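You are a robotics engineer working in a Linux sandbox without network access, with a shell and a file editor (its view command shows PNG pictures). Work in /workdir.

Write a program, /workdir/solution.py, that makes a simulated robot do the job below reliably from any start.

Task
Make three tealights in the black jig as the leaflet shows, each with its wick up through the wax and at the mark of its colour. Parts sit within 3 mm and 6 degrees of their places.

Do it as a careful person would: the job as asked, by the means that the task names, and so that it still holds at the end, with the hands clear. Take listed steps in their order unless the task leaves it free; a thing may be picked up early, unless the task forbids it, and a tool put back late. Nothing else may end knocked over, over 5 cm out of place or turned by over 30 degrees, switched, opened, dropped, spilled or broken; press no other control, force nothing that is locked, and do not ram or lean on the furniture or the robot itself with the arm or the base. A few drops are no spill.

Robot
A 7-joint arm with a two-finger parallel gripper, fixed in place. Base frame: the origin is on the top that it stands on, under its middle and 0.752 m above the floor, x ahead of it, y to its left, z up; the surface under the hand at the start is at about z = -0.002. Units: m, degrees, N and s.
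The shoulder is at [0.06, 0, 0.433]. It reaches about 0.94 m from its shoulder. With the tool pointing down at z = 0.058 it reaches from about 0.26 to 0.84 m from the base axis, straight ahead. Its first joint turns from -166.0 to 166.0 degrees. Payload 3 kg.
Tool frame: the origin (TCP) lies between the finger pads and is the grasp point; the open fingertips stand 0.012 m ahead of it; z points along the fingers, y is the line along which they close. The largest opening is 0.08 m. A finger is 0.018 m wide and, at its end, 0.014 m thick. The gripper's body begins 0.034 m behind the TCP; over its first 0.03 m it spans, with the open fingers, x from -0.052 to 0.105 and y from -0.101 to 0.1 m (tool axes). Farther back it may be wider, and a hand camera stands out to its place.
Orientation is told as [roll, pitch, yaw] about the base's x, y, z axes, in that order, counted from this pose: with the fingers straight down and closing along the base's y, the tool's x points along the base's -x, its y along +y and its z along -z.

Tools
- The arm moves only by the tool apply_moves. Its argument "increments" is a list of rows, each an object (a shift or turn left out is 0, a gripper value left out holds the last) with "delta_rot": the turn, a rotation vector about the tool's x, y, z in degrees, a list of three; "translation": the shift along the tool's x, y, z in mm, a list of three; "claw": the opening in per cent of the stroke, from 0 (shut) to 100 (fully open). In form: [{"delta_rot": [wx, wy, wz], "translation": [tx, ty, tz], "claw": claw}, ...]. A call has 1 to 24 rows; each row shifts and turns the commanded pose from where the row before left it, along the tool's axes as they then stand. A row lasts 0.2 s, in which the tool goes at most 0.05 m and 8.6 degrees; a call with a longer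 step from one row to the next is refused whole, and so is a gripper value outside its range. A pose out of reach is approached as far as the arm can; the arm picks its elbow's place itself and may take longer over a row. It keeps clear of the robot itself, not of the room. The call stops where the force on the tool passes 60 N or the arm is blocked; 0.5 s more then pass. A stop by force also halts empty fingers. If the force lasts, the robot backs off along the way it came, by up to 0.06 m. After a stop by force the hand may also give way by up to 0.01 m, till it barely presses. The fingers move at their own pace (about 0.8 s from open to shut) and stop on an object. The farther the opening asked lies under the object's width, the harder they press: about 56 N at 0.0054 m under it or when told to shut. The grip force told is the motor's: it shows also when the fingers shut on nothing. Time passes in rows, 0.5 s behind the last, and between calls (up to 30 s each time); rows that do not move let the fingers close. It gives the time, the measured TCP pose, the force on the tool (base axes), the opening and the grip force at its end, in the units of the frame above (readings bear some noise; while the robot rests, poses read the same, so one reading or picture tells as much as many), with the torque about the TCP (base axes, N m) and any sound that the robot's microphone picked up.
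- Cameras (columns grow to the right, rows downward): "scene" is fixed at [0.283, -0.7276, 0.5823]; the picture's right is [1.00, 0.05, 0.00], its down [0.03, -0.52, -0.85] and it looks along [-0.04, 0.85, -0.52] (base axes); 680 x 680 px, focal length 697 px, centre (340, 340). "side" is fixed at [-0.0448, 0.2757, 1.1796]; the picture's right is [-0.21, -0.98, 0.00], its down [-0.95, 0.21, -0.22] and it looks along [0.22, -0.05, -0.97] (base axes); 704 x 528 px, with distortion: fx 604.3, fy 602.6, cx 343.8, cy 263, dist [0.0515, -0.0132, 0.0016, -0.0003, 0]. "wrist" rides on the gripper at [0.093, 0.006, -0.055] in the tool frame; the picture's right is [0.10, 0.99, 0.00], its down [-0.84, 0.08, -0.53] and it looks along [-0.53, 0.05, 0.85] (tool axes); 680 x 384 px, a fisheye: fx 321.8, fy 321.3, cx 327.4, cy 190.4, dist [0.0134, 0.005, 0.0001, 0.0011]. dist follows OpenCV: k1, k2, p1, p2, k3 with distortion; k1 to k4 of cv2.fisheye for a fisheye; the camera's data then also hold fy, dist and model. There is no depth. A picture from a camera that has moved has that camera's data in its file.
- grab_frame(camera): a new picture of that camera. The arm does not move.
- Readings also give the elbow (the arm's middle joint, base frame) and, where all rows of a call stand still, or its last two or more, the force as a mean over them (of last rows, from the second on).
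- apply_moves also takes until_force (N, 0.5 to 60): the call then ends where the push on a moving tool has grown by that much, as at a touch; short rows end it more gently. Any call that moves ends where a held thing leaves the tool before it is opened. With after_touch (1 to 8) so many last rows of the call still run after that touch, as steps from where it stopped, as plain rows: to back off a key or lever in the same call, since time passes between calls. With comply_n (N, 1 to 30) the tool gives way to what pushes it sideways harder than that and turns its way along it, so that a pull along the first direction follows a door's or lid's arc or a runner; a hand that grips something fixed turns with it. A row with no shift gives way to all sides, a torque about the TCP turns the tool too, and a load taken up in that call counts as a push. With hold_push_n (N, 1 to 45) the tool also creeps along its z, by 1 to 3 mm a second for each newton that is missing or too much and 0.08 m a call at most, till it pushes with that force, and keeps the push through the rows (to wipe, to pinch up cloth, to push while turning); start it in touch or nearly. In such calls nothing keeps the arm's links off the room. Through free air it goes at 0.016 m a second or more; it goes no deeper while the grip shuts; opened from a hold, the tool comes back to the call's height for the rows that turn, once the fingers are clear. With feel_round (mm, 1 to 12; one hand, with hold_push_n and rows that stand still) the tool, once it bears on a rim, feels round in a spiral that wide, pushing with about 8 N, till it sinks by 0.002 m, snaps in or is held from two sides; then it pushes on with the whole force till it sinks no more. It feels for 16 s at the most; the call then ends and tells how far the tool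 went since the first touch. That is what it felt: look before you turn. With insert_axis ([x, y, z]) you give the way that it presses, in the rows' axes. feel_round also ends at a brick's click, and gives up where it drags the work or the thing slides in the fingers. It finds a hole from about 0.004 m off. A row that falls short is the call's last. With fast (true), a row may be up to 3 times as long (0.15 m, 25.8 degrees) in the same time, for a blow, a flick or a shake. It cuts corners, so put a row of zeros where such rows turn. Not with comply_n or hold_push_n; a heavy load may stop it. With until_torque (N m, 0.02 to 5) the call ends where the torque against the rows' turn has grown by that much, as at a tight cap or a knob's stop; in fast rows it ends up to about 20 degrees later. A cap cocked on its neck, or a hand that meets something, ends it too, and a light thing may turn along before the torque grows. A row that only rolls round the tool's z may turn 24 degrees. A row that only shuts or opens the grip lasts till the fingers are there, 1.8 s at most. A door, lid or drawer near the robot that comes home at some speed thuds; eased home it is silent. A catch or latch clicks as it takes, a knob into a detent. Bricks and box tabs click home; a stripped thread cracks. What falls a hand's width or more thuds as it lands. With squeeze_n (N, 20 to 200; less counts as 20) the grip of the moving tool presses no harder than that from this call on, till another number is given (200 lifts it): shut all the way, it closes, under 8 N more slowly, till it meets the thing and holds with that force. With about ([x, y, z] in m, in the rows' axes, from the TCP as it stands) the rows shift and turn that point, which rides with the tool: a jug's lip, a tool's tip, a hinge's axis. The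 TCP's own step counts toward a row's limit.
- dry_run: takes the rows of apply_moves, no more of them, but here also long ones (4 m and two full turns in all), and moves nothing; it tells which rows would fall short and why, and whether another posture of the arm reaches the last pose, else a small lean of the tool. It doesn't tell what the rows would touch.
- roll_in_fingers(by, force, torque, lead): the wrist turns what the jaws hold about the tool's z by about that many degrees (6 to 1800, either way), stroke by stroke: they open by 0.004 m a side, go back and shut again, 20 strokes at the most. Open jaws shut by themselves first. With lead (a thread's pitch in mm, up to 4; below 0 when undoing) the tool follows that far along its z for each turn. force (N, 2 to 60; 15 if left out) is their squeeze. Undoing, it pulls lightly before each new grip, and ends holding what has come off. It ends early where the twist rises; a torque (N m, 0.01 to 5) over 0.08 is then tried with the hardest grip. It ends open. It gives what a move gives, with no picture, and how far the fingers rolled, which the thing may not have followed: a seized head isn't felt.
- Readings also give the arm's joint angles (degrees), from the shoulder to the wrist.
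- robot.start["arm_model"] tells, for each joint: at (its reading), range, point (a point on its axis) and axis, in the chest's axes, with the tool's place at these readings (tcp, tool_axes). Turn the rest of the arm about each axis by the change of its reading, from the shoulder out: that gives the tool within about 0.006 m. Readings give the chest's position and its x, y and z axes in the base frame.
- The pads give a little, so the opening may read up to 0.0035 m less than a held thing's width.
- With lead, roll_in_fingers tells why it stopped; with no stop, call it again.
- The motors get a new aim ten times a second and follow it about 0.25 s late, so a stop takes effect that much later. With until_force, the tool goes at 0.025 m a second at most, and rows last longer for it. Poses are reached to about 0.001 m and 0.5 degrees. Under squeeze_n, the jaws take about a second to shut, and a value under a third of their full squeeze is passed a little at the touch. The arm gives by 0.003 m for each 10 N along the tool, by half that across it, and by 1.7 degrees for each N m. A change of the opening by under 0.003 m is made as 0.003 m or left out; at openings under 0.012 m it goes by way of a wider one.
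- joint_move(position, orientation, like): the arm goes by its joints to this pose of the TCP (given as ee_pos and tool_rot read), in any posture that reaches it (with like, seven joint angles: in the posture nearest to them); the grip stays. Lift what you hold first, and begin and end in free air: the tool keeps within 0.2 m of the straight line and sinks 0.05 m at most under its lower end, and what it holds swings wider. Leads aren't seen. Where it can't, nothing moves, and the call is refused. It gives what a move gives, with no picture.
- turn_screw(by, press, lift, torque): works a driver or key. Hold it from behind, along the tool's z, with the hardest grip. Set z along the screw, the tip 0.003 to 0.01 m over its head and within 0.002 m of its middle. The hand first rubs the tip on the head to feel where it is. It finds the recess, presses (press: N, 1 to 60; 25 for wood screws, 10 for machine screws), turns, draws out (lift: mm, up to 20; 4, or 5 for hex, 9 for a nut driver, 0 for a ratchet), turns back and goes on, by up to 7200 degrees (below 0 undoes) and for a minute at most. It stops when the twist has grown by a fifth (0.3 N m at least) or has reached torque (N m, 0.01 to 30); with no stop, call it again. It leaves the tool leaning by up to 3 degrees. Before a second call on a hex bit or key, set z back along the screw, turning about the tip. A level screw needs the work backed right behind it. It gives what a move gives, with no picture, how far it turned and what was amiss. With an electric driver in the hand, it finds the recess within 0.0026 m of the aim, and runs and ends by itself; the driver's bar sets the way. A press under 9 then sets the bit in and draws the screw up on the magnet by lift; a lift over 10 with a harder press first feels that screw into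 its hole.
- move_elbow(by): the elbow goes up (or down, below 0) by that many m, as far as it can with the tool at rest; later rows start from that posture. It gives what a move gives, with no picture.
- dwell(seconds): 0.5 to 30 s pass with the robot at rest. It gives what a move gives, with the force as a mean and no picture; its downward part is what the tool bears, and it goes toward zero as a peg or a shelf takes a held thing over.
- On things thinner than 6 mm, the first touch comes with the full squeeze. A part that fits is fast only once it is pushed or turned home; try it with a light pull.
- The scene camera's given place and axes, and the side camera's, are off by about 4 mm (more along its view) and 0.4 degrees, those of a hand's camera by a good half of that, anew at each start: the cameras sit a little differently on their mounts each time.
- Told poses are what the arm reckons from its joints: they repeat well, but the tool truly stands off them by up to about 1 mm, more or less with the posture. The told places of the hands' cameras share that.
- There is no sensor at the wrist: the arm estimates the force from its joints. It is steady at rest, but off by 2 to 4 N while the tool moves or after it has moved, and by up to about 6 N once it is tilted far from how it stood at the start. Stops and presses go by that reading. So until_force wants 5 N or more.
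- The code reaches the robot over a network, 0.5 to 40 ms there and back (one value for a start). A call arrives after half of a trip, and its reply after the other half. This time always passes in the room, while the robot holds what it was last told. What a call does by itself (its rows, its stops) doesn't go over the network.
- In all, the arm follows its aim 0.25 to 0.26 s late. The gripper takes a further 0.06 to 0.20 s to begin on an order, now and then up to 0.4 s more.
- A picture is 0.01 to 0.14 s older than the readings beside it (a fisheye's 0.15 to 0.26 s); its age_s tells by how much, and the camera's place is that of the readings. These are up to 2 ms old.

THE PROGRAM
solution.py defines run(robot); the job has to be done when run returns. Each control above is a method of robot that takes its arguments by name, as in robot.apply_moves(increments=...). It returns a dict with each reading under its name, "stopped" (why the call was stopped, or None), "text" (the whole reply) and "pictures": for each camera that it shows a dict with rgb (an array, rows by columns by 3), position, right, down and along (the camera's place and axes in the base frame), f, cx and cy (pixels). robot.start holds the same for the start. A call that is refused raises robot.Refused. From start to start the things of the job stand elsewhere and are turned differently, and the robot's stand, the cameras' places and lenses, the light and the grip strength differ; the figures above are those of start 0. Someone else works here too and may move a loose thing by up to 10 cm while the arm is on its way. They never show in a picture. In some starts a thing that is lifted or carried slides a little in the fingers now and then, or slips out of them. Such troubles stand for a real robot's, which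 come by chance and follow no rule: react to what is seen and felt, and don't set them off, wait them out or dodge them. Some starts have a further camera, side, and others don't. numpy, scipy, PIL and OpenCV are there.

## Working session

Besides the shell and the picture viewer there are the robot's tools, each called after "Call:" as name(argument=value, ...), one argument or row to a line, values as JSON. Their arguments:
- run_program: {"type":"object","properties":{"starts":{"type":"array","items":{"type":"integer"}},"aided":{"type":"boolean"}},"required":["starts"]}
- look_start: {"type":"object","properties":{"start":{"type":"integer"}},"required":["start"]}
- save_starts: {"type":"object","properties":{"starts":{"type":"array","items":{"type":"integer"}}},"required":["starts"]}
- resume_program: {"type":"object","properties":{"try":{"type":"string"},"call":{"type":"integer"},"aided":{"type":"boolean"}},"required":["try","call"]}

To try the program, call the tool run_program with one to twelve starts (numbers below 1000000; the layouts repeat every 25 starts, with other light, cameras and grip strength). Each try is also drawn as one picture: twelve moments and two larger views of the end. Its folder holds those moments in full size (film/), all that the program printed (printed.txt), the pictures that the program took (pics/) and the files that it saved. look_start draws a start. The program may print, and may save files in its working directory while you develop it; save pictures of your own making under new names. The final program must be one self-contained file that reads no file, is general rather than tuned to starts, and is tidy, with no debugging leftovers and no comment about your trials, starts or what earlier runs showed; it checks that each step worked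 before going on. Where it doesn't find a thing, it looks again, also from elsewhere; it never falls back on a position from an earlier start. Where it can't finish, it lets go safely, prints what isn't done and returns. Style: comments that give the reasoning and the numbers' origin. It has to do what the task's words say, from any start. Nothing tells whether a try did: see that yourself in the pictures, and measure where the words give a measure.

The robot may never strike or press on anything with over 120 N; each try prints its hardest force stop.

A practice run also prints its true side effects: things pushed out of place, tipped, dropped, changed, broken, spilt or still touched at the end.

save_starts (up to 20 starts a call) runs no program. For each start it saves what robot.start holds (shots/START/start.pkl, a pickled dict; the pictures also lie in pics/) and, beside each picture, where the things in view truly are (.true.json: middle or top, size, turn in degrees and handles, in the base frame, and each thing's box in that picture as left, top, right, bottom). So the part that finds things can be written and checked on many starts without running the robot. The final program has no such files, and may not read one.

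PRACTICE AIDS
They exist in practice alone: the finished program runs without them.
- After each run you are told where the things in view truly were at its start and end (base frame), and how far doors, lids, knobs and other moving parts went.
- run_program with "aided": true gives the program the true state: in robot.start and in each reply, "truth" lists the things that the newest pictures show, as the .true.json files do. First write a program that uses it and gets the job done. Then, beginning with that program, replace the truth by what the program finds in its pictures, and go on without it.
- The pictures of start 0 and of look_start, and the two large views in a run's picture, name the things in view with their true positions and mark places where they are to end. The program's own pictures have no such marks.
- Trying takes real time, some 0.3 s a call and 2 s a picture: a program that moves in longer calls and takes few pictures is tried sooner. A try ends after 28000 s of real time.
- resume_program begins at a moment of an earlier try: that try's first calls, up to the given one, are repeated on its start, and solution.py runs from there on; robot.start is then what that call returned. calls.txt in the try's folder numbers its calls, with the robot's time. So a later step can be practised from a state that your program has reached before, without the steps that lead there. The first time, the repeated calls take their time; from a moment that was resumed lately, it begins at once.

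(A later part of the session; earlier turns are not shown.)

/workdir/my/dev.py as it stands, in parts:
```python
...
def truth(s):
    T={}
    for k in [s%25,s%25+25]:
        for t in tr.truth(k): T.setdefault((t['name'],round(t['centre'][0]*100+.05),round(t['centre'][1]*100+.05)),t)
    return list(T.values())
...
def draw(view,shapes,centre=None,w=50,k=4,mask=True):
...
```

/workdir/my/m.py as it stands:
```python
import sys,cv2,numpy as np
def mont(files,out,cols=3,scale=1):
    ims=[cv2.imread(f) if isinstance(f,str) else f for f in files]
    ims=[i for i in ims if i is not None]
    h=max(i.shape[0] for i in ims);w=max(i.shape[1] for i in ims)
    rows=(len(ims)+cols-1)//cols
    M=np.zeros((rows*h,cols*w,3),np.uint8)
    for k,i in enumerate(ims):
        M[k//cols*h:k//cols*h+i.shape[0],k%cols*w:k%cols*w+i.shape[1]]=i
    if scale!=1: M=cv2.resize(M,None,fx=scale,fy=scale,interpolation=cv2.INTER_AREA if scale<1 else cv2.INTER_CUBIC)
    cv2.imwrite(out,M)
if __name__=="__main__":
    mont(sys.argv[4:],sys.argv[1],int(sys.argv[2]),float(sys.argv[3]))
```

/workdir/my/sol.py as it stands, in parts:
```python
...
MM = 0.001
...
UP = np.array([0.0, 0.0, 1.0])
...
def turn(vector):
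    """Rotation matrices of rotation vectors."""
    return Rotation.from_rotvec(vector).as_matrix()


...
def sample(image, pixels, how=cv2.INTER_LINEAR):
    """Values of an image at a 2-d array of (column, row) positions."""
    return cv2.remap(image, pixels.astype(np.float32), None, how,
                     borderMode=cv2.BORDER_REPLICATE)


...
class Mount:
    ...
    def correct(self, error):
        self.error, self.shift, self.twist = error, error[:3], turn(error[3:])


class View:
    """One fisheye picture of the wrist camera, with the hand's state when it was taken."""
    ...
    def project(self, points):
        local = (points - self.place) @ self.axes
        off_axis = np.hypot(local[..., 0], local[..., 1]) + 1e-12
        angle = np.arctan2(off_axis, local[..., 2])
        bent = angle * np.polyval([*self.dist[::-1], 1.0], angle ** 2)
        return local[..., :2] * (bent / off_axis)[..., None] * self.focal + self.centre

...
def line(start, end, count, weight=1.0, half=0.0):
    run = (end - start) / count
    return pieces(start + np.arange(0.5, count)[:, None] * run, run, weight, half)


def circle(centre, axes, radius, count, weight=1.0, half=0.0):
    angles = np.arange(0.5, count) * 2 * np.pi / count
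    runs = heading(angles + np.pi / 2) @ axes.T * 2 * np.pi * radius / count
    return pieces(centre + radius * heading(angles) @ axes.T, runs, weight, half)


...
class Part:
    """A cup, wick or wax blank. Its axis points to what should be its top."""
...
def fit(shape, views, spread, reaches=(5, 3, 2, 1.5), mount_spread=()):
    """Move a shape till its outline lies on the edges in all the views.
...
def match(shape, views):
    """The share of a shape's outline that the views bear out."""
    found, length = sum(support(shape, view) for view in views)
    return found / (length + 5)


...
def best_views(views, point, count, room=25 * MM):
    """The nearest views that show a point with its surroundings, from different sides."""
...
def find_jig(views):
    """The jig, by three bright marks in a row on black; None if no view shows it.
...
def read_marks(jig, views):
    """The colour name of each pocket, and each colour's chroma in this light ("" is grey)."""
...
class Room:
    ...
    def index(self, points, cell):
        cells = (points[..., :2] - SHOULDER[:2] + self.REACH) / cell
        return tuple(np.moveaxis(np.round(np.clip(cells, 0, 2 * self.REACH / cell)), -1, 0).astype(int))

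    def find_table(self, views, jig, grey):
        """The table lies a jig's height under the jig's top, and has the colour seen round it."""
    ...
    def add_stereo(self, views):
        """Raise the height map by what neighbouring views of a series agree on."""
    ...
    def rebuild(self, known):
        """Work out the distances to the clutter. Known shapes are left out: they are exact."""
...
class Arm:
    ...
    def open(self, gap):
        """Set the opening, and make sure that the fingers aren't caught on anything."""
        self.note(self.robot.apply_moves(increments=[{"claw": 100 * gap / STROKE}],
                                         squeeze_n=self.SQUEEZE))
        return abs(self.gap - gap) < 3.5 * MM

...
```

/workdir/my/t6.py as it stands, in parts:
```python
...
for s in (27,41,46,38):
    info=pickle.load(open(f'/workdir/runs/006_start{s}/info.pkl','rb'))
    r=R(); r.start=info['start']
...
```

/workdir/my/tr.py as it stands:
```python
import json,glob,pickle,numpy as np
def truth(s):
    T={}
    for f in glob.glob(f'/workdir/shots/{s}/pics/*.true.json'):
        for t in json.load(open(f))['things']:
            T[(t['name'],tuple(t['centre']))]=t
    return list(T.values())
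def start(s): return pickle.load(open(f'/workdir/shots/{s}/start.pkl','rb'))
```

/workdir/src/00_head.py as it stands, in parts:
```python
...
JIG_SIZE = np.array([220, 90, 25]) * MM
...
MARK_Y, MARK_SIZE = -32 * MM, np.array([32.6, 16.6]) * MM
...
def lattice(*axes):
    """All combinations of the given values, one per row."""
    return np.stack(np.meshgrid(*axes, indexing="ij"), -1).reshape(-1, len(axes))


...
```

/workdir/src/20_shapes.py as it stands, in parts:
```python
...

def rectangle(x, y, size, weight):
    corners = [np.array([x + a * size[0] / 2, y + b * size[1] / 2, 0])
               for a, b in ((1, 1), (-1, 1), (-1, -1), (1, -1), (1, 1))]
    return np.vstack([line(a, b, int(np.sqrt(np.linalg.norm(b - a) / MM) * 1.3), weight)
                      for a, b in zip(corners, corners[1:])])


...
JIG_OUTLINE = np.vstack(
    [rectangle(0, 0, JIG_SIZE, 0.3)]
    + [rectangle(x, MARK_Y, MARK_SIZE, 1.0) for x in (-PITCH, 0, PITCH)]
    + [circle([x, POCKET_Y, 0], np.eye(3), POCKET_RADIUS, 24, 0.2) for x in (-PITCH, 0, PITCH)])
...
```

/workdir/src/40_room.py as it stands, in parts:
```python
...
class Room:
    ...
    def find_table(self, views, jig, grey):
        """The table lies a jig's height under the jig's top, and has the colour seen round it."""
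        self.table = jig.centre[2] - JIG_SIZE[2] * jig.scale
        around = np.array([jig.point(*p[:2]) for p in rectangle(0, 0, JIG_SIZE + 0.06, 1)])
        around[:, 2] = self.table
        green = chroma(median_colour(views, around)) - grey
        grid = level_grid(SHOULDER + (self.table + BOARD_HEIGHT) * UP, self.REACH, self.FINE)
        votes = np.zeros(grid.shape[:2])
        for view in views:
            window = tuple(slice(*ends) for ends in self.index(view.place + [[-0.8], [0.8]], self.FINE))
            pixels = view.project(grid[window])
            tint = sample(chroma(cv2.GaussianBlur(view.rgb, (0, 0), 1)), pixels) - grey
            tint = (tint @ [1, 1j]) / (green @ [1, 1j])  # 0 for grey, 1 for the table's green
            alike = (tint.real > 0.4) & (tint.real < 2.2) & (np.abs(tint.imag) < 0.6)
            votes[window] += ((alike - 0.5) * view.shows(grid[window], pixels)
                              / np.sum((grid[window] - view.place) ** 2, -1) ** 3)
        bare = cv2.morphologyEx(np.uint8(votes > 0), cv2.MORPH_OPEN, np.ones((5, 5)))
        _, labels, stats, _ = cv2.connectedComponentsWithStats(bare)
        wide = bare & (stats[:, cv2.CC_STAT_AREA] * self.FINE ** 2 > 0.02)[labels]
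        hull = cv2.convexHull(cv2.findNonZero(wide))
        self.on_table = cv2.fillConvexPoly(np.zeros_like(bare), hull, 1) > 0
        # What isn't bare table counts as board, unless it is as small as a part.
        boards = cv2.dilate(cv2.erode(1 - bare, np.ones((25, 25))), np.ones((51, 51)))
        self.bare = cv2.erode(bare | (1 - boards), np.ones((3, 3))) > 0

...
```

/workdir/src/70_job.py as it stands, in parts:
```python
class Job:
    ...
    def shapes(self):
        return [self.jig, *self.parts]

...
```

View /workdir/runs/007_start27/film.png

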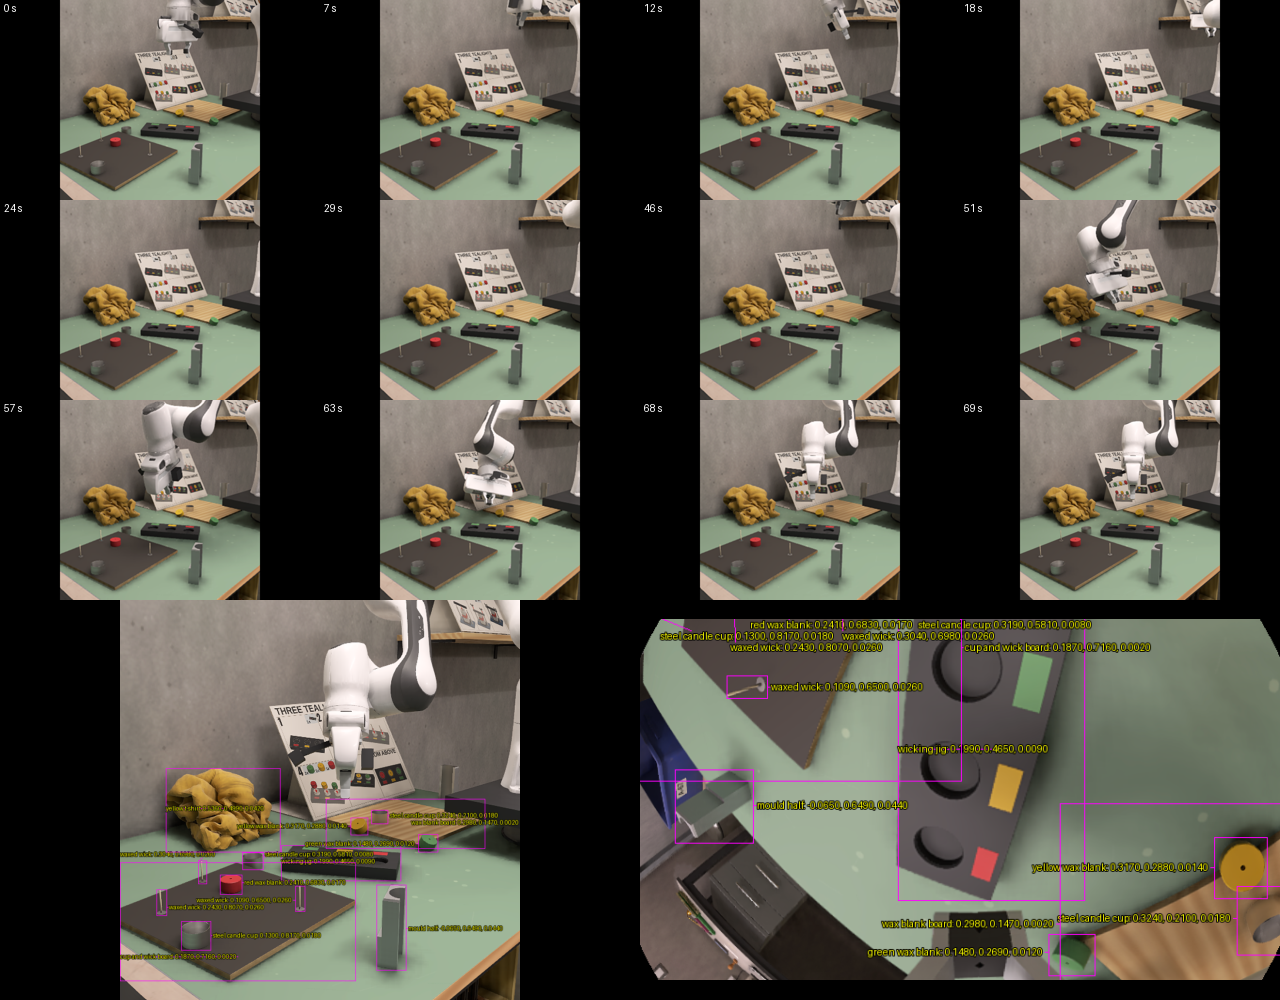

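```bash
cd /workdir/my; cat ../runs/007_start46/pics/006_wrist.json | cut -c1-700; cat >> dev.py <<'E'

class FakeRobot:
    Refused=KeyError
    def __init__(s,start): s.start=start
def load(run):
    """views of a run folder, and a Job on a robot that does not move"""
    d=glob.glob(f'/workdir/runs/{run}')[0]
    info=pickle.load(open(d+'/info.pkl','rb'))
    job=Job(FakeRobot(info['start']))
    views=[]
    for f,g in zip(sorted(glob.glob(d+'/pics/*_wrist.png'),key=lambda f:int(os.path.basename(f).split('_')[0]))[1:],info['gaps']):
        p=json.load(open(f[:-3]+'json')); p={k:np.array(v) if isinstance(v,list) else v for k,v in p.items()}
        p['rgb']=cv2.imread(f)[...,::-1]
        views.append(View(p,job.arm.mount,g)); views[-1].number=len(views)-1
    job.info=info
    return job,views
def room_image(room,shapes=()):
    t=cv2.applyColorMap(np.uint8(np.clip(room.tops/.3,0,1)*255),cv2.COLORMAP_JET)
    t=cv2.resize(t,room.bare.shape,interpolation=cv2.INTER_NEAREST); m=cv2.resize(np.uint8(room.tops>room.table+.025),room.bare.shape,interpolation=cv2.INTER_NEAREST)>0
    im=np.zeros(room.bare.shape+(3,),np.uint8); im[room.on_table]=(90,90,90); im[room.bare&room.on_table]=(170,200,170); im[m]=t[m]
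    for s in shapes:
        i,j=room.index(s.centre,room.FINE); cv2.circle(im,(int(j),int(i)),5,(255,0,255),1)
    return im[::-1,::-1]
E
cat > t7.py <<'E'
from dev import *
ims=[]
for s in (27,41,46,38):
    job,V=load(f'007_start{s}'); views=V[:23]
    t=time.time()
    job.jig=find_jig(views); job.colours,job.tints=read_marks(job.jig,best_views(views,job.jig.centre,4))
    job.room.find_table(views,job.jig,job.tints['']); job.room.add_stereo(views); job.room.rebuild(job.shapes())
    print(s,len(V),job.jig,time.time()-t)
    P=[Part('cup',np.array(t['centre']),UP,1) for t in truth(s)]
    ims.append(cv2.resize(room_image(job.room,P)[:620],None,fx=.75,fy=.75))
cv2.imwrite('a.png',np.vstack([np.hstack(ims[:2]),np.hstack(ims[2:])]))
E
python3 t7.py
```

```text
{"position": [0.2389, 0.174, 0.4301], "right": [-0.6546, 0.7552, 0.0353], "down": [0.5774, 0.4692, 0.6681], "along": [0.4881, 0.4577, -0.7432], "f": 334.9, "cx": 319.6, "cy": 197.7, "fy": 334.5, "dist": [0.0127, 0.0186, 0.0006, 0.0006], "model": "fisheye", "age_s": 0.21}
27 30 Jig(centre=array([0.198, 0.466, 0.019]), yaw=np.float64(0.58541591268965), scale=np.float64(0.9383157283032824)) 7.20659875869751
41 32 Jig(centre=array([ 0.182, -0.226,  0.017]), yaw=np.float64(2.328024655743971), scale=np.float64(0.9830130666331964)) 6.776550531387329
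46 33 Jig(centre=array([0.396, 0.362, 0.014]), yaw=np.float64(-0.4812306853412084), scale=np.float64(1.0466218623955077)) 6.914937257766724
38 31 Jig(centre=array([0.467, 0.115, 0.012]), yaw=np.float64(1.5841161065066824), scale=np.float64(1.0317722634032334)) 7.298431396484375
```

View /workdir/my/a.png

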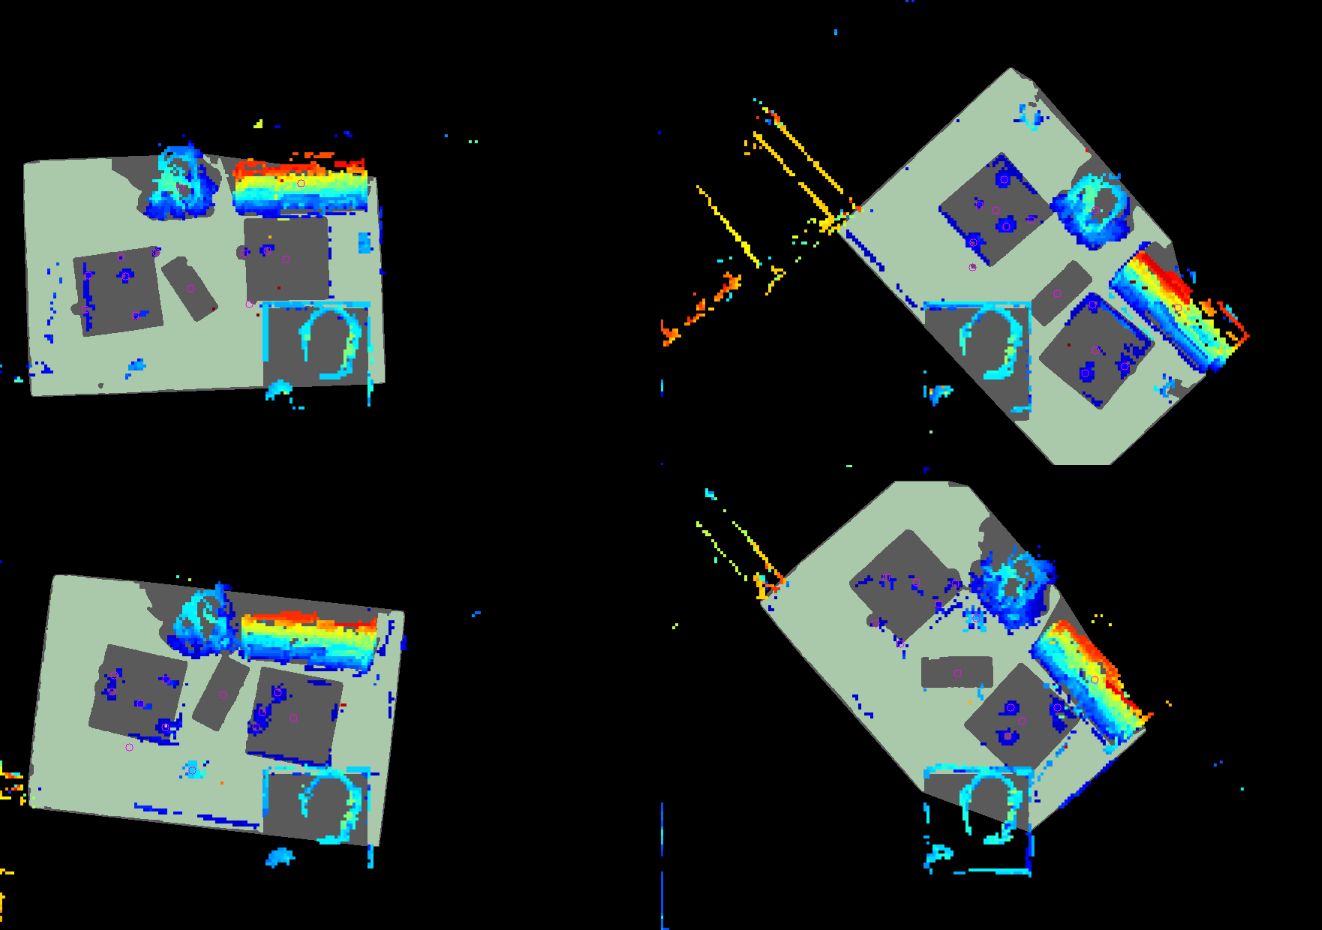

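```bash
cd /workdir/my; cat >> dev.py <<'E'
KIND={'steel candle cup':'cup','waxed wick':'wick','red wax blank':'wax','yellow wax blank':'wax','green wax blank':'wax'}
def true_parts(s,scale):
    return [(Part(KIND[t['name']],np.array(t['centre']),UP,scale,t['name'].split()[0] if 'blank' in t['name'] else ''),t) for t in tr.truth(s) if t['name'] in KIND]
E
cat tr.py; cat > t8.py <<'E'
from dev import *
for s in (27,41,46,38):
    job,V=load(f'007_start{s}'); views=V[:23]; close=V[23:32]
    jig=find_jig(views); m=job.arm.mount
    T=[t for t in job.info['start']['truth'] if t['name']=='wicking jig'][0]
    print(s,T)
    for name,vs in (('close',close),('close5',close[:5]),('both',close+best_views(views,jig.centre,4,.05))):
        m.correct(np.zeros(6)); t=time.time()
        j=fit(jig,vs,[.01,.01,.01,.05,.05],(9,6,4,3,2,1.5,1.5),[.003]*3+[.006]*3)
        print('  ',name,j.centre*1e3,np.degrees(j.yaw).round(2),round(j.scale,4),m.error[:3]*1e3,np.degrees(m.error[3:]),round(match(j,vs),2),round(time.time()-t,2))
    for v in vs:
        k=fit(j,[v],[.003,.003,.003,.02,0]); print('      ',(k.centre-j.centre)*1e3,np.degrees(k.yaw-j.yaw).round(2),round(match(k,[v]),2))
E
python3 t8.py
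```

```text
import json,glob,pickle,numpy as np
def truth(s):
    T={}
    for f in glob.glob(f'/workdir/shots/{s}/pics/*.true.json'):
        for t in json.load(open(f))['things']:
            T[(t['name'],tuple(t['centre']))]=t
    return list(T.values())
def start(s): return pickle.load(open(f'/workdir/shots/{s}/start.pkl','rb'))
27 {'name': 'wicking jig', 'centre': [0.199, 0.465, 0.009], 'size': [0.208, 0.085, 0.024], 'yaw': 34.0, 'tilt': 0, 'foot_top_z': [-0.003, 0.021]}
   close [199.396 465.618  19.947] 33.92 0.9281 [-0.989  0.966 -0.443] [ 0.143  0.248 -0.539] 0.63 0.16
   close5 [199.263 465.415  19.686] 33.91 0.9305 [-0.738  0.167 -0.508] [-0.063  0.203 -0.502] 0.61 0.11
   both [199.319 465.671  19.885] 33.7 0.943 [-0.293  0.647 -3.242] [-0.036  0.012 -0.448] 0.63 0.24
       [-0.558  1.338  0.385] 0.32 0.66
       [-0.408 -1.011 -1.297] 0.48 0.69
       [-0.148 -0.071  0.273] 0.19 0.75
       [-0.039 -0.14  -0.513] -0.02 0.79
       [ 0.394 -0.021  0.161] -0.27 0.69
       [0.118 0.016 0.327] 0.18 0.68
       [-0.005  0.064  0.241] -0.12 0.72
       [-0.425  0.156 -0.409] 0.2 0.83
       [-0.503 -0.092  0.491] 0.18 0.83
       [-1.1   -0.298 -0.019] 0.43 0.81
       [-3.298 -3.43  -3.08 ] 0.41 0.75
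41 {'name': 'wicking jig', 'centre': [0.183, -0.221, 0.008], 'size': [0.215, 0.088, 0.025], 'yaw': 133.0, 'tilt': 0, 'foot_top_z': [-0.004, 0.021]}
   close [ 182.6   -221.677   20.385] 133.26 0.9839 [-0.383 -2.518 -0.641] [-0.048 -0.063  0.106] 0.66 0.21
   close5 [ 182.636 -221.785   20.786] 133.18 0.9794 [-0.75  -2.501 -0.471] [-0.103  0.045  0.138] 0.65 0.12
   both [ 182.49  -221.629   20.42 ] 133.58 0.9709 [-2.396 -1.886  1.669] [ 0.188  0.567 -0.121] 0.67 0.29
       [-0.455  0.762 -0.622] -0.03 0.68
       [ 0.122  0.239 -0.328] 0.44 0.68
       [-0.413 -0.168 -0.619] -0.02 0.67
       [ 0.47  -0.011 -0.182] -0.29 0.8
       [ 0.166 -0.622  0.385] -0.11 0.69
       [0.456 0.345 1.301] -0.18 0.7
       [ 0.021 -0.037  0.61 ] 0.34 0.64
       [ 0.012 -0.17  -0.009] 0.21 0.72
       [-0.276 -0.157  0.124] 0.11 0.88
       [-0.83  -0.036  1.102] -0.02 0.8
       [-0.059 -0.007  0.52 ] -0.1 0.78
       [-0.067 -0.321  1.153] 0.19 0.81
       [0.295 0.015 0.824] 0.05 0.81
46 {'name': 'wicking jig', 'centre': [0.395, 0.358, 0.008], 'size': [0.23, 0.094, 0.026], 'yaw': -28.0, 'tilt': 0, 'foot_top_z': [-0.006, 0.021]}
   close [394.324 358.223  20.258] -27.34 1.0181 [-0.438 -1.028 -0.75 ] [-0.177  0.094  0.05 ] 0.63 0.21
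   close5 [394.489 357.845  19.168] -27.36 1.0235 [-0.318 -0.478 -0.702] [ 0.101  0.07  -0.002] 0.67 0.12
   both [394.453 358.156  20.893] -27.36 1.0365 [ 0.529 -1.137 -4.985] [-0.321 -0.168 -0.008] 0.66 0.29
       [ 0.24  -0.056  0.545] 0.03 0.69
       [ 1.037 -0.863 -0.266] -0.07 0.68
       [-0.129  0.092  0.088] -0.27 0.71
       [ 0.119 -0.675 -2.15 ] -0.13 0.74
       [-0.112  0.224  0.907] -0.02 0.77
       [ 0.213 -0.31  -0.254] -0.16 0.7
       [-0.23   0.68  -0.671] 0.14 0.7
       [-0.039 -0.221  0.28 ] -0.02 0.68
       [-0.709  0.322 -1.35 ] -0.05 0.65
       [ 0.036 -0.78   1.297] -0.23 0.81
       [-0.388  0.103  0.493] -0.37 0.8
       [-0.072 -0.149  1.373] -0.14 0.83
       [-0.48   0.202  1.573] -0.27 0.81
38 {'name': 'wicking jig', 'centre': [0.467, 0.112, 0.005], 'size': [0.229, 0.094, 0.026], 'yaw': 90.0, 'tilt': 0, 'foot_top_z': [-0.008, 0.018]}
   close [465.09  111.954  17.379] 90.17 1.03 [-1.668 -1.132 -4.619] [-0.355  0.222  0.261] 0.63 0.21
   close5 [465.52  112.216  19.065] 90.69 1.0009 [-1.2   -2.586 -0.846] [-0.729  0.233 -0.209] 0.61 0.12
   both [464.996 112.003  17.414] 90.33 1.0287 [-0.725 -1.147 -4.106] [-0.318 -0.07   0.019] 0.62 0.28
       [-0.076 -1.014  0.515] 0.13 0.68
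       [0.207 0.115 0.487] 0.09 0.7
       [ 1.333 -0.016  0.281] 0.31 0.69
       [0.014 0.18  0.36 ] -0.09 0.73
       [-0.094 -0.016  0.546] -0.13 0.67
       [-0.163  0.351 -0.822] 0.04 0.74
       [ 0.025 -0.038 -0.31 ] -0.26 0.77
       [ 0.877 -1.203  1.584] 0.28 0.76
       [-1.176  0.265  1.348] -0.07 0.89
       [-0.65  -0.21   1.736] 0.28 0.84
       [0.086 2.576 0.651] 0.33 0.9
       [-0.941  1.958  2.982] 0.12 0.86
```

```bash
cd /workdir/my; cat > t9.py <<'E'
from dev import *
s=46
job,V=load(f'007_start{s}'); views=V[:23]; close=V[23:32]
jig=find_jig(views); m=job.arm.mount
j=fit(jig,close,[.01,.01,.01,.05,.05],(9,6,4,3,2,1.5,1.5),[.003]*3+[.006]*3)
v=close[0];k=fit(j,[v],[.003,.003,.003,.02,0])
cv2.imwrite('a.png',np.vstack([draw(v,[k],k=2),np.hstack([cv2.resize(draw(u,[j],k=1),(340,192),interpolation=cv2.INTER_AREA) for u in close[1:5]]),np.hstack([cv2.resize(draw(u,[j],k=1),(340,192),interpolation=cv2.INTER_AREA) for u in close[5:9]])]))
E
python3 t9.py
```

```text
(no output)
```

View /workdir/my/a.png

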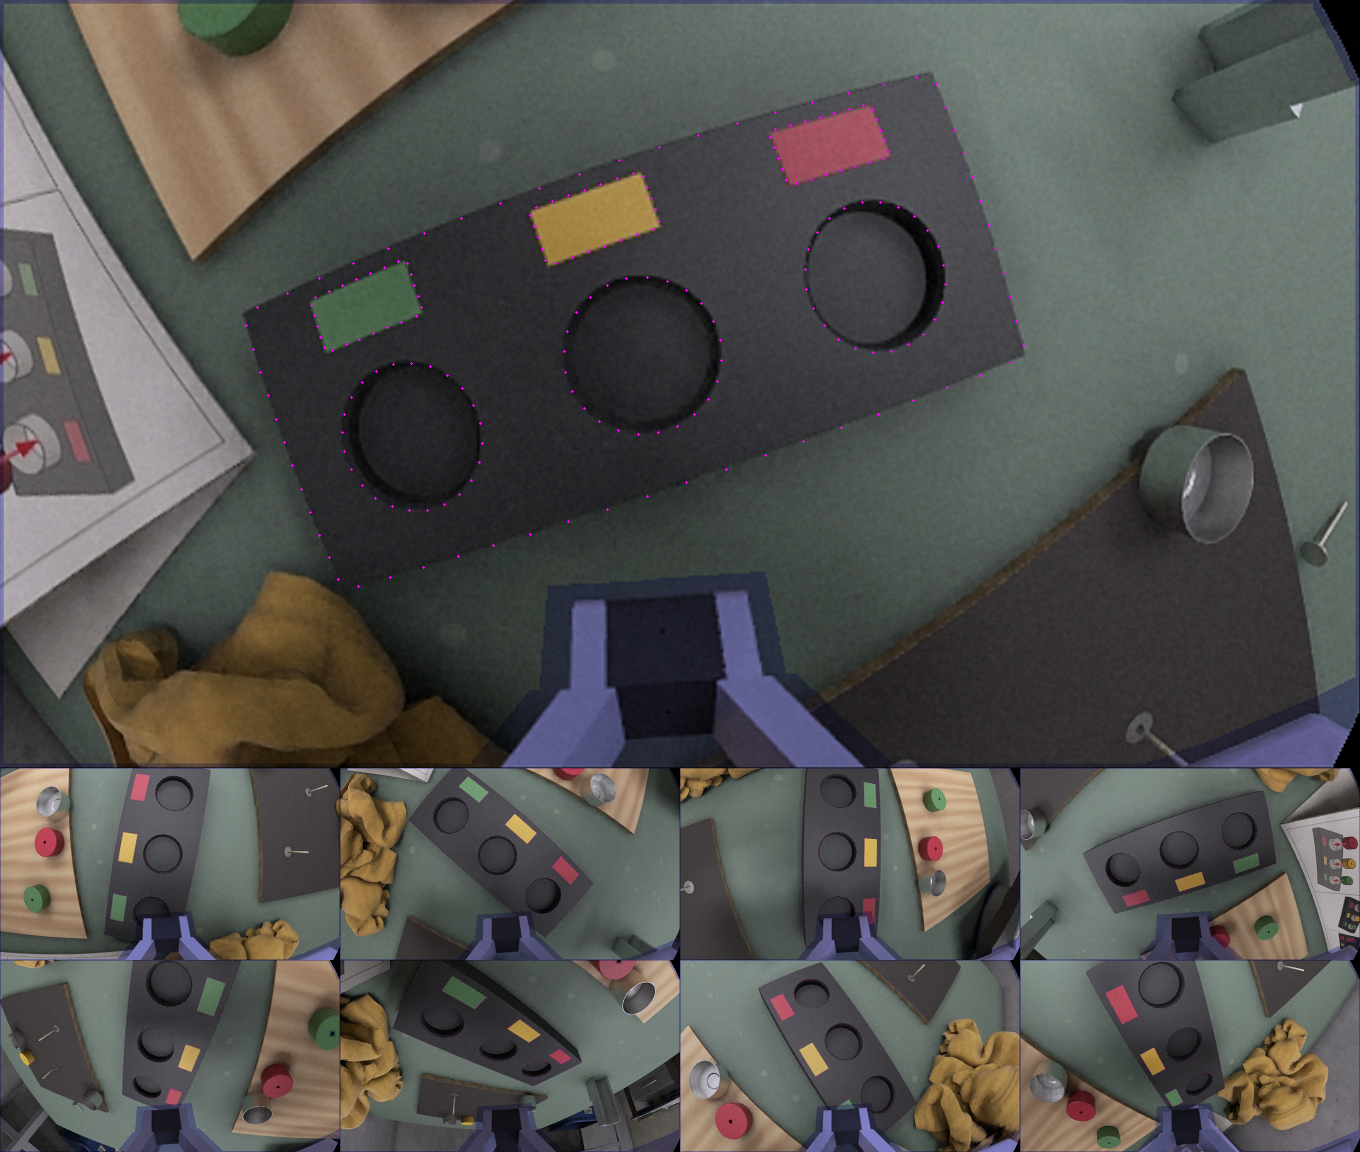

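```bash
cd /workdir/my; cat > t10.py <<'E'
from dev import *
class Free:
    def __init__(s,c,R,sc,d): s.c,s.R,s.sc,s.d=c,R,sc,d
    def varied(s,x): return Free(s.c+x[:3],turn(x[3:6])@s.R,s.sc,s.d+x[6:])
    def outline(s,eye):
        W,mp,my,mw,mh,mz,pp,py,pr=s.d
        def rect(x,y,size,w,n):
            c=[np.array([x+a*size[0]/2,y+b*size[1]/2,0]) for a,b in ((1,1),(-1,1),(-1,-1),(1,-1),(1,1))]
            return np.vstack([line(a,b,n,w) for a,b in zip(c,c[1:])])
        M=np.vstack([rect(x,my,[mw,mh],1,10) for x in (-mp,0,mp)]);M[:,2]=mz
        o=np.vstack([rect(0,0,[.22,W],1,30),M]+[circle([x,py,0],np.eye(3),pr,40,1) for x in(-pp,0,pp)])
        o[:,:3]=s.c+s.sc*o[:,:3]@s.R.T;o[:,3:6]=s.sc*o[:,3:6]@s.R.T
        return o
D=[]
for s,sc in ((27,.945),(41,.977),(46,1.045),(38,1.041)):
    job,V=load(f'007_start{s}'); views=V[:23]; close=V[23:32]
    jig=find_jig(views); m=job.arm.mount; jig.scale=sc
    j=fit(jig,close,[.01,.01,.01,.05,0],(9,6,4,3,2,1.5,1.5),[.003]*3+[.006]*3)
    print(s,j.centre*1e3,m.error[:3]*1e3,np.degrees(m.error[3:]))
    for v in close:
        f=Free(j.centre,j.axes,sc,np.array([90,70,-32,32.6,16.6,0,70,8,21.4])*MM)
        g=fit(f,[v],[.003]*3+[.02]*3+[.001]*9,(3,2,1.5,1.5)); D.append(g.d*1e3)
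        print('  ',((g.c-f.c)*1e3).round(1),np.degrees(Rotation.from_matrix(g.R@f.R.T).as_rotvec()).round(2),(g.d*1e3).round(2))
print(np.median(D,0),np.std(D,0))
E
python3 t10.py
```

```text
27 [199.397 465.617  19.975] [-1.008  1.284 -3.892] [ 0.143  0.248 -0.527]
   [-0.3  0.4  0.5] [0.24 0.07 0.27] [ 90.11  70.26 -30.87  32.43  16.33  -0.1   70.09   8.13  21.37]
   [ 0.  -1.3  0.7] [0.07 0.16 0.38] [ 90.3   70.23 -31.    32.42  16.3    0.09  69.99   8.08  21.38]
   [-0.  -0.6  0.6] [-0.21 -0.1   0.2 ] [ 90.19  70.25 -31.19  32.4   16.29  -0.18  69.93   7.99  21.4 ]
   [ 0.3 -0.4 -0.4] [0.   0.04 0.05] [ 90.6   70.29 -31.37  32.39  16.32   0.22  70.41   7.94  21.47]
   [ 1.5 -0.9  0.7] [ 0.09 -0.05 -0.25] [ 89.86  69.9  -31.21  32.14  16.03   0.55  70.04   8.08  21.39]
   [ 0.6 -0.8  0.4] [ 0.04 -0.16  0.06] [ 89.72  70.14 -31.06  32.33  16.26   0.28  70.     7.85  21.46]
   [ 0.3 -0.2 -0.3] [-0.03  0.24 -0.03] [ 89.91  70.11 -31.41  32.23  16.18   0.6   70.15   7.76  21.49]
41 [ 182.597 -221.717   20.368] [-0.411 -2.627  0.713] [-0.052 -0.051  0.089]
   [-0.1  1.   0.5] [-0.28 -0.14  0.05] [ 90.04  70.16 -31.2   32.31  16.15  -0.19  70.01   7.91  21.39]
   [0.3 0.6 0.3] [-0.14 -0.13  0.45] [ 90.21  70.29 -31.1   32.31  16.23  -0.06  70.01   7.97  21.39]
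   [0.3 0.2 0.4] [-0.27  0.19  0.09] [ 89.52  70.09 -31.24  32.24  16.14   0.34  70.16   7.9   21.38]
   [0.5 0.2 0.3] [-0.14  0.29 -0.3 ] [ 89.81  70.4  -31.55  32.5   16.34  -0.37  70.03   8.11  21.45]
   [ 0.6 -0.3  0.3] [ 0.12 -0.3  -0.02] [ 90.13  69.9  -31.12  32.14  16.26   0.31  69.88   7.84  21.4 ]
   [0.7 0.7 1. ] [-0.2  -0.53  0.15] [ 89.59  70.21 -31.23  32.33  16.18   0.1   70.09   7.75  21.45]
   [1.1 0.9 0.7] [-0.    0.21  0.25] [ 89.86  70.08 -30.9   32.19  16.22   0.28  70.09   8.25  21.37]
   [ 0.4 -0.   0.4] [ 0.39 -0.06 -0.05] [ 90.02  69.93 -31.18  32.12  16.13   0.21  69.98   7.86  21.36]
   [ 0.1  0.1 -0.2] [ 0.06 -0.01  0.03] [ 90.02  70.22 -31.76  32.43  16.66   0.15  70.14   7.49  21.4 ]
46 [394.283 358.149  20.407] [-0.457 -0.599 -5.768] [-0.173  0.098  0.052]
   [ 0.1 -0.5  0.4] [0.07 0.05 0.02] [ 90.25  70.27 -31.25  32.24  16.09  -0.19  70.03   7.9   21.41]
   [ 1.  -1.3  0.7] [-0.09  0.16 -0.06] [ 90.33  70.31 -31.23  32.29  16.15  -0.15  70.07   7.97  21.43]
   [-0.1 -0.3  0.1] [-0.01  0.16 -0.16] [ 90.13  70.19 -31.12  32.21  16.13  -0.18  70.01   8.02  21.41]
   [ 0.3 -0.5 -0.2] [-0.21  0.17 -0.17] [ 89.61  70.51 -31.31  32.46  16.23  -0.3   70.2    8.13  21.5 ]
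   [ 0.1 -0.3  0.4] [-0.06  0.18 -0.13] [ 90.86  70.15 -31.7   32.24  16.13   0.08  70.01   7.48  21.42]
   [-0.1 -0.7  0. ] [-0.09 -0.14 -0.04] [ 90.44  70.16 -31.02  32.13  16.06   0.26  70.16   8.15  21.48]
   [-0.3 -0.6  0.3] [-0.06 -0.11  0.21] [ 90.03  69.96 -31.14  32.06  16.14   0.46  69.97   8.14  21.42]
   [-0.1 -0.3  0.3] [ 0.07 -0.16  0.15] [ 89.68  70.12 -31.19  32.19  16.12   0.36  70.05   7.83  21.46]
   [-1.1 -0.4  0.1] [-0.3   0.35  0.01] [ 89.93  69.97 -30.96  32.17  16.07   0.12  69.99   8.07  21.39]
38 [465.005 111.94   17.345] [-2.07  -1.034 -6.54 ] [-0.356  0.343  0.233]
   [ 0.8 -0.9  0.8] [ 0.39 -0.03  0.16] [ 90.13  70.29 -31.03  32.43  16.36  -0.12  69.96   8.04  21.39]
   [0.8 0.2 0.9] [ 0.32 -0.21 -0.13] [ 90.24  70.32 -30.96  32.41  16.32  -0.17  69.96   8.12  21.38]
   [1.9 0.1 1.1] [0.18 0.26 0.47] [ 90.18  70.28 -31.04  32.42  16.35  -0.1   69.96   8.05  21.39]
   [0.6 0.2 0.9] [-0.09  0.79 -0.04] [ 88.96  70.09 -31.27  32.26  16.2    0.33  70.02   7.65  21.41]
   [ 0.8 -0.1  0.9] [-0.44  0.18  0.22] [ 89.73  70.13 -31.07  32.29  16.21   0.28  70.16   7.98  21.33]
   [ 0.8  0.  -0.3] [-0.15  0.73  0.32] [ 90.46  70.13 -30.99  32.28  16.16   0.5   70.26   8.08  21.44]
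   [0.2 0.6 0.8] [0.28 0.05 0.19] [ 89.72  70.08 -31.18  32.42  16.37   0.21  70.04   7.85  21.33]
   [ 0.7 -1.1 -0. ] [ 0.21 -0.1   0.4 ] [ 89.79  69.91 -30.98  32.85  16.71   0.42  70.13   7.98  20.9 ]
[ 90.031  70.155 -31.179  32.291  16.211   0.152  70.032   7.976  21.403] [0.352 0.144 0.203 0.148 0.148 0.259 0.104 0.177 0.097]
```

```bash
cd /workdir/my; sed -i 's/^MARK_Y, MARK_SIZE = .*/MARK_Y, MARK_SIZE, MARK_RISE = -31 * MM, np.array([32.2, 16.2]) * MM, 0.4 * MM/' ../src/00_head.py
python3 - <<'E'
import re
p='/workdir/src/20_shapes.py';t=open(p).read()
t=t.replace('''def rectangle(x, y, size, weight):
    corners = [np.array([x + a * size[0] / 2, y + b * size[1] / 2, 0])
               for a, b in ((1, 1), (-1, 1), (-1, -1), (1, -1), (1, 1))]''','''def rectangle(centre, size, weight):
    corners = [centre + np.array([a * size[0] / 2, b * size[1] / 2, 0])
               for a, b in ((1, 1), (-1, 1), (-1, -1), (1, -1), (1, 1))]''')
t=t.replace('rectangle(0, 0, JIG_SIZE, 0.3)','rectangle([0, 0, 0], JIG_SIZE, 0.3)').replace('rectangle(x, MARK_Y, MARK_SIZE, 1.0)','rectangle([x, MARK_Y, MARK_RISE], MARK_SIZE, 1.0)')
open(p,'w').write(t)
p='/workdir/src/40_room.py';t=open(p).read()
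t=t.replace('rectangle(0, 0, JIG_SIZE + 0.06, 1)','rectangle([0, 0, 0], JIG_SIZE + 0.06, 1)')
open(p,'w').write(t)
E
cat > t11.py <<'E'
from dev import *
rows=[]
for s,sc in ((27,.945),(41,.977),(46,1.045),(38,1.041)):
    job,V=load(f'007_start{s}'); views=V[:23]; close=V[23:32]
    jig=find_jig(views); m=job.arm.mount; jig.scale=sc
    j=fit(jig,close,[.01,.01,.01,.05,0],(9,6,4,3,2,1.5,1.5),[.003]*3+[.006]*3)
    print(s,j.centre*1e3,m.error[:3]*1e3,np.degrees(m.error[3:]))
    f=f'/workdir/runs/007_start{s}/pics/000_wrist.png'
    p=json.load(open(f[:-3]+'json')); p={k:np.array(v) if isinstance(v,list) else v for k,v in p.items()}; p['rgb']=cv2.imread(f)[...,::-1]
    v0=View(p,m,.08)
    ims=[]
    for v,ys in ((v0,np.arange(-60,-25,.1)),(V[3],np.arange(-25,25,.1)),(v0,np.arange(25,60,.1))):
        zs=np.arange(16,-8,-.1)
        g=lattice([9.],zs,ys)[:,[0,2,1]].reshape(len(zs),-1,3)*MM
        im=sample(v.rgb,v.project(v.tcp+g@v.tool.T),cv2.INTER_CUBIC)[...,::-1].copy()
        for i,y in enumerate(ys):
            if round(y*10)%100==0: im[::6,i]=(255,0,255)
        for i,z in enumerate(zs):
            if round(z*10) in(120,0): im[i,::6]=(255,0,255)
        ims.append(im)
    rows.append(np.hstack(ims))
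cv2.imwrite('a.png',np.vstack(rows))
E
python3 t11.py
```

```text
27 [199.761 465.052  19.638] [-0.847  1.997 -2.887] [ 0.385  0.18  -0.166]
41 [ 182.938 -221.339   20.049] [-0.856 -1.747  1.492] [0.241 0.07  0.068]
46 [394.094 357.517  20.599] [ 0.015 -1.219 -5.574] [-0.304 -0.034  0.309]
38 [465.607 111.783  17.099] [-1.006 -1.719 -5.534] [-0.476  0.057  0.155]
```

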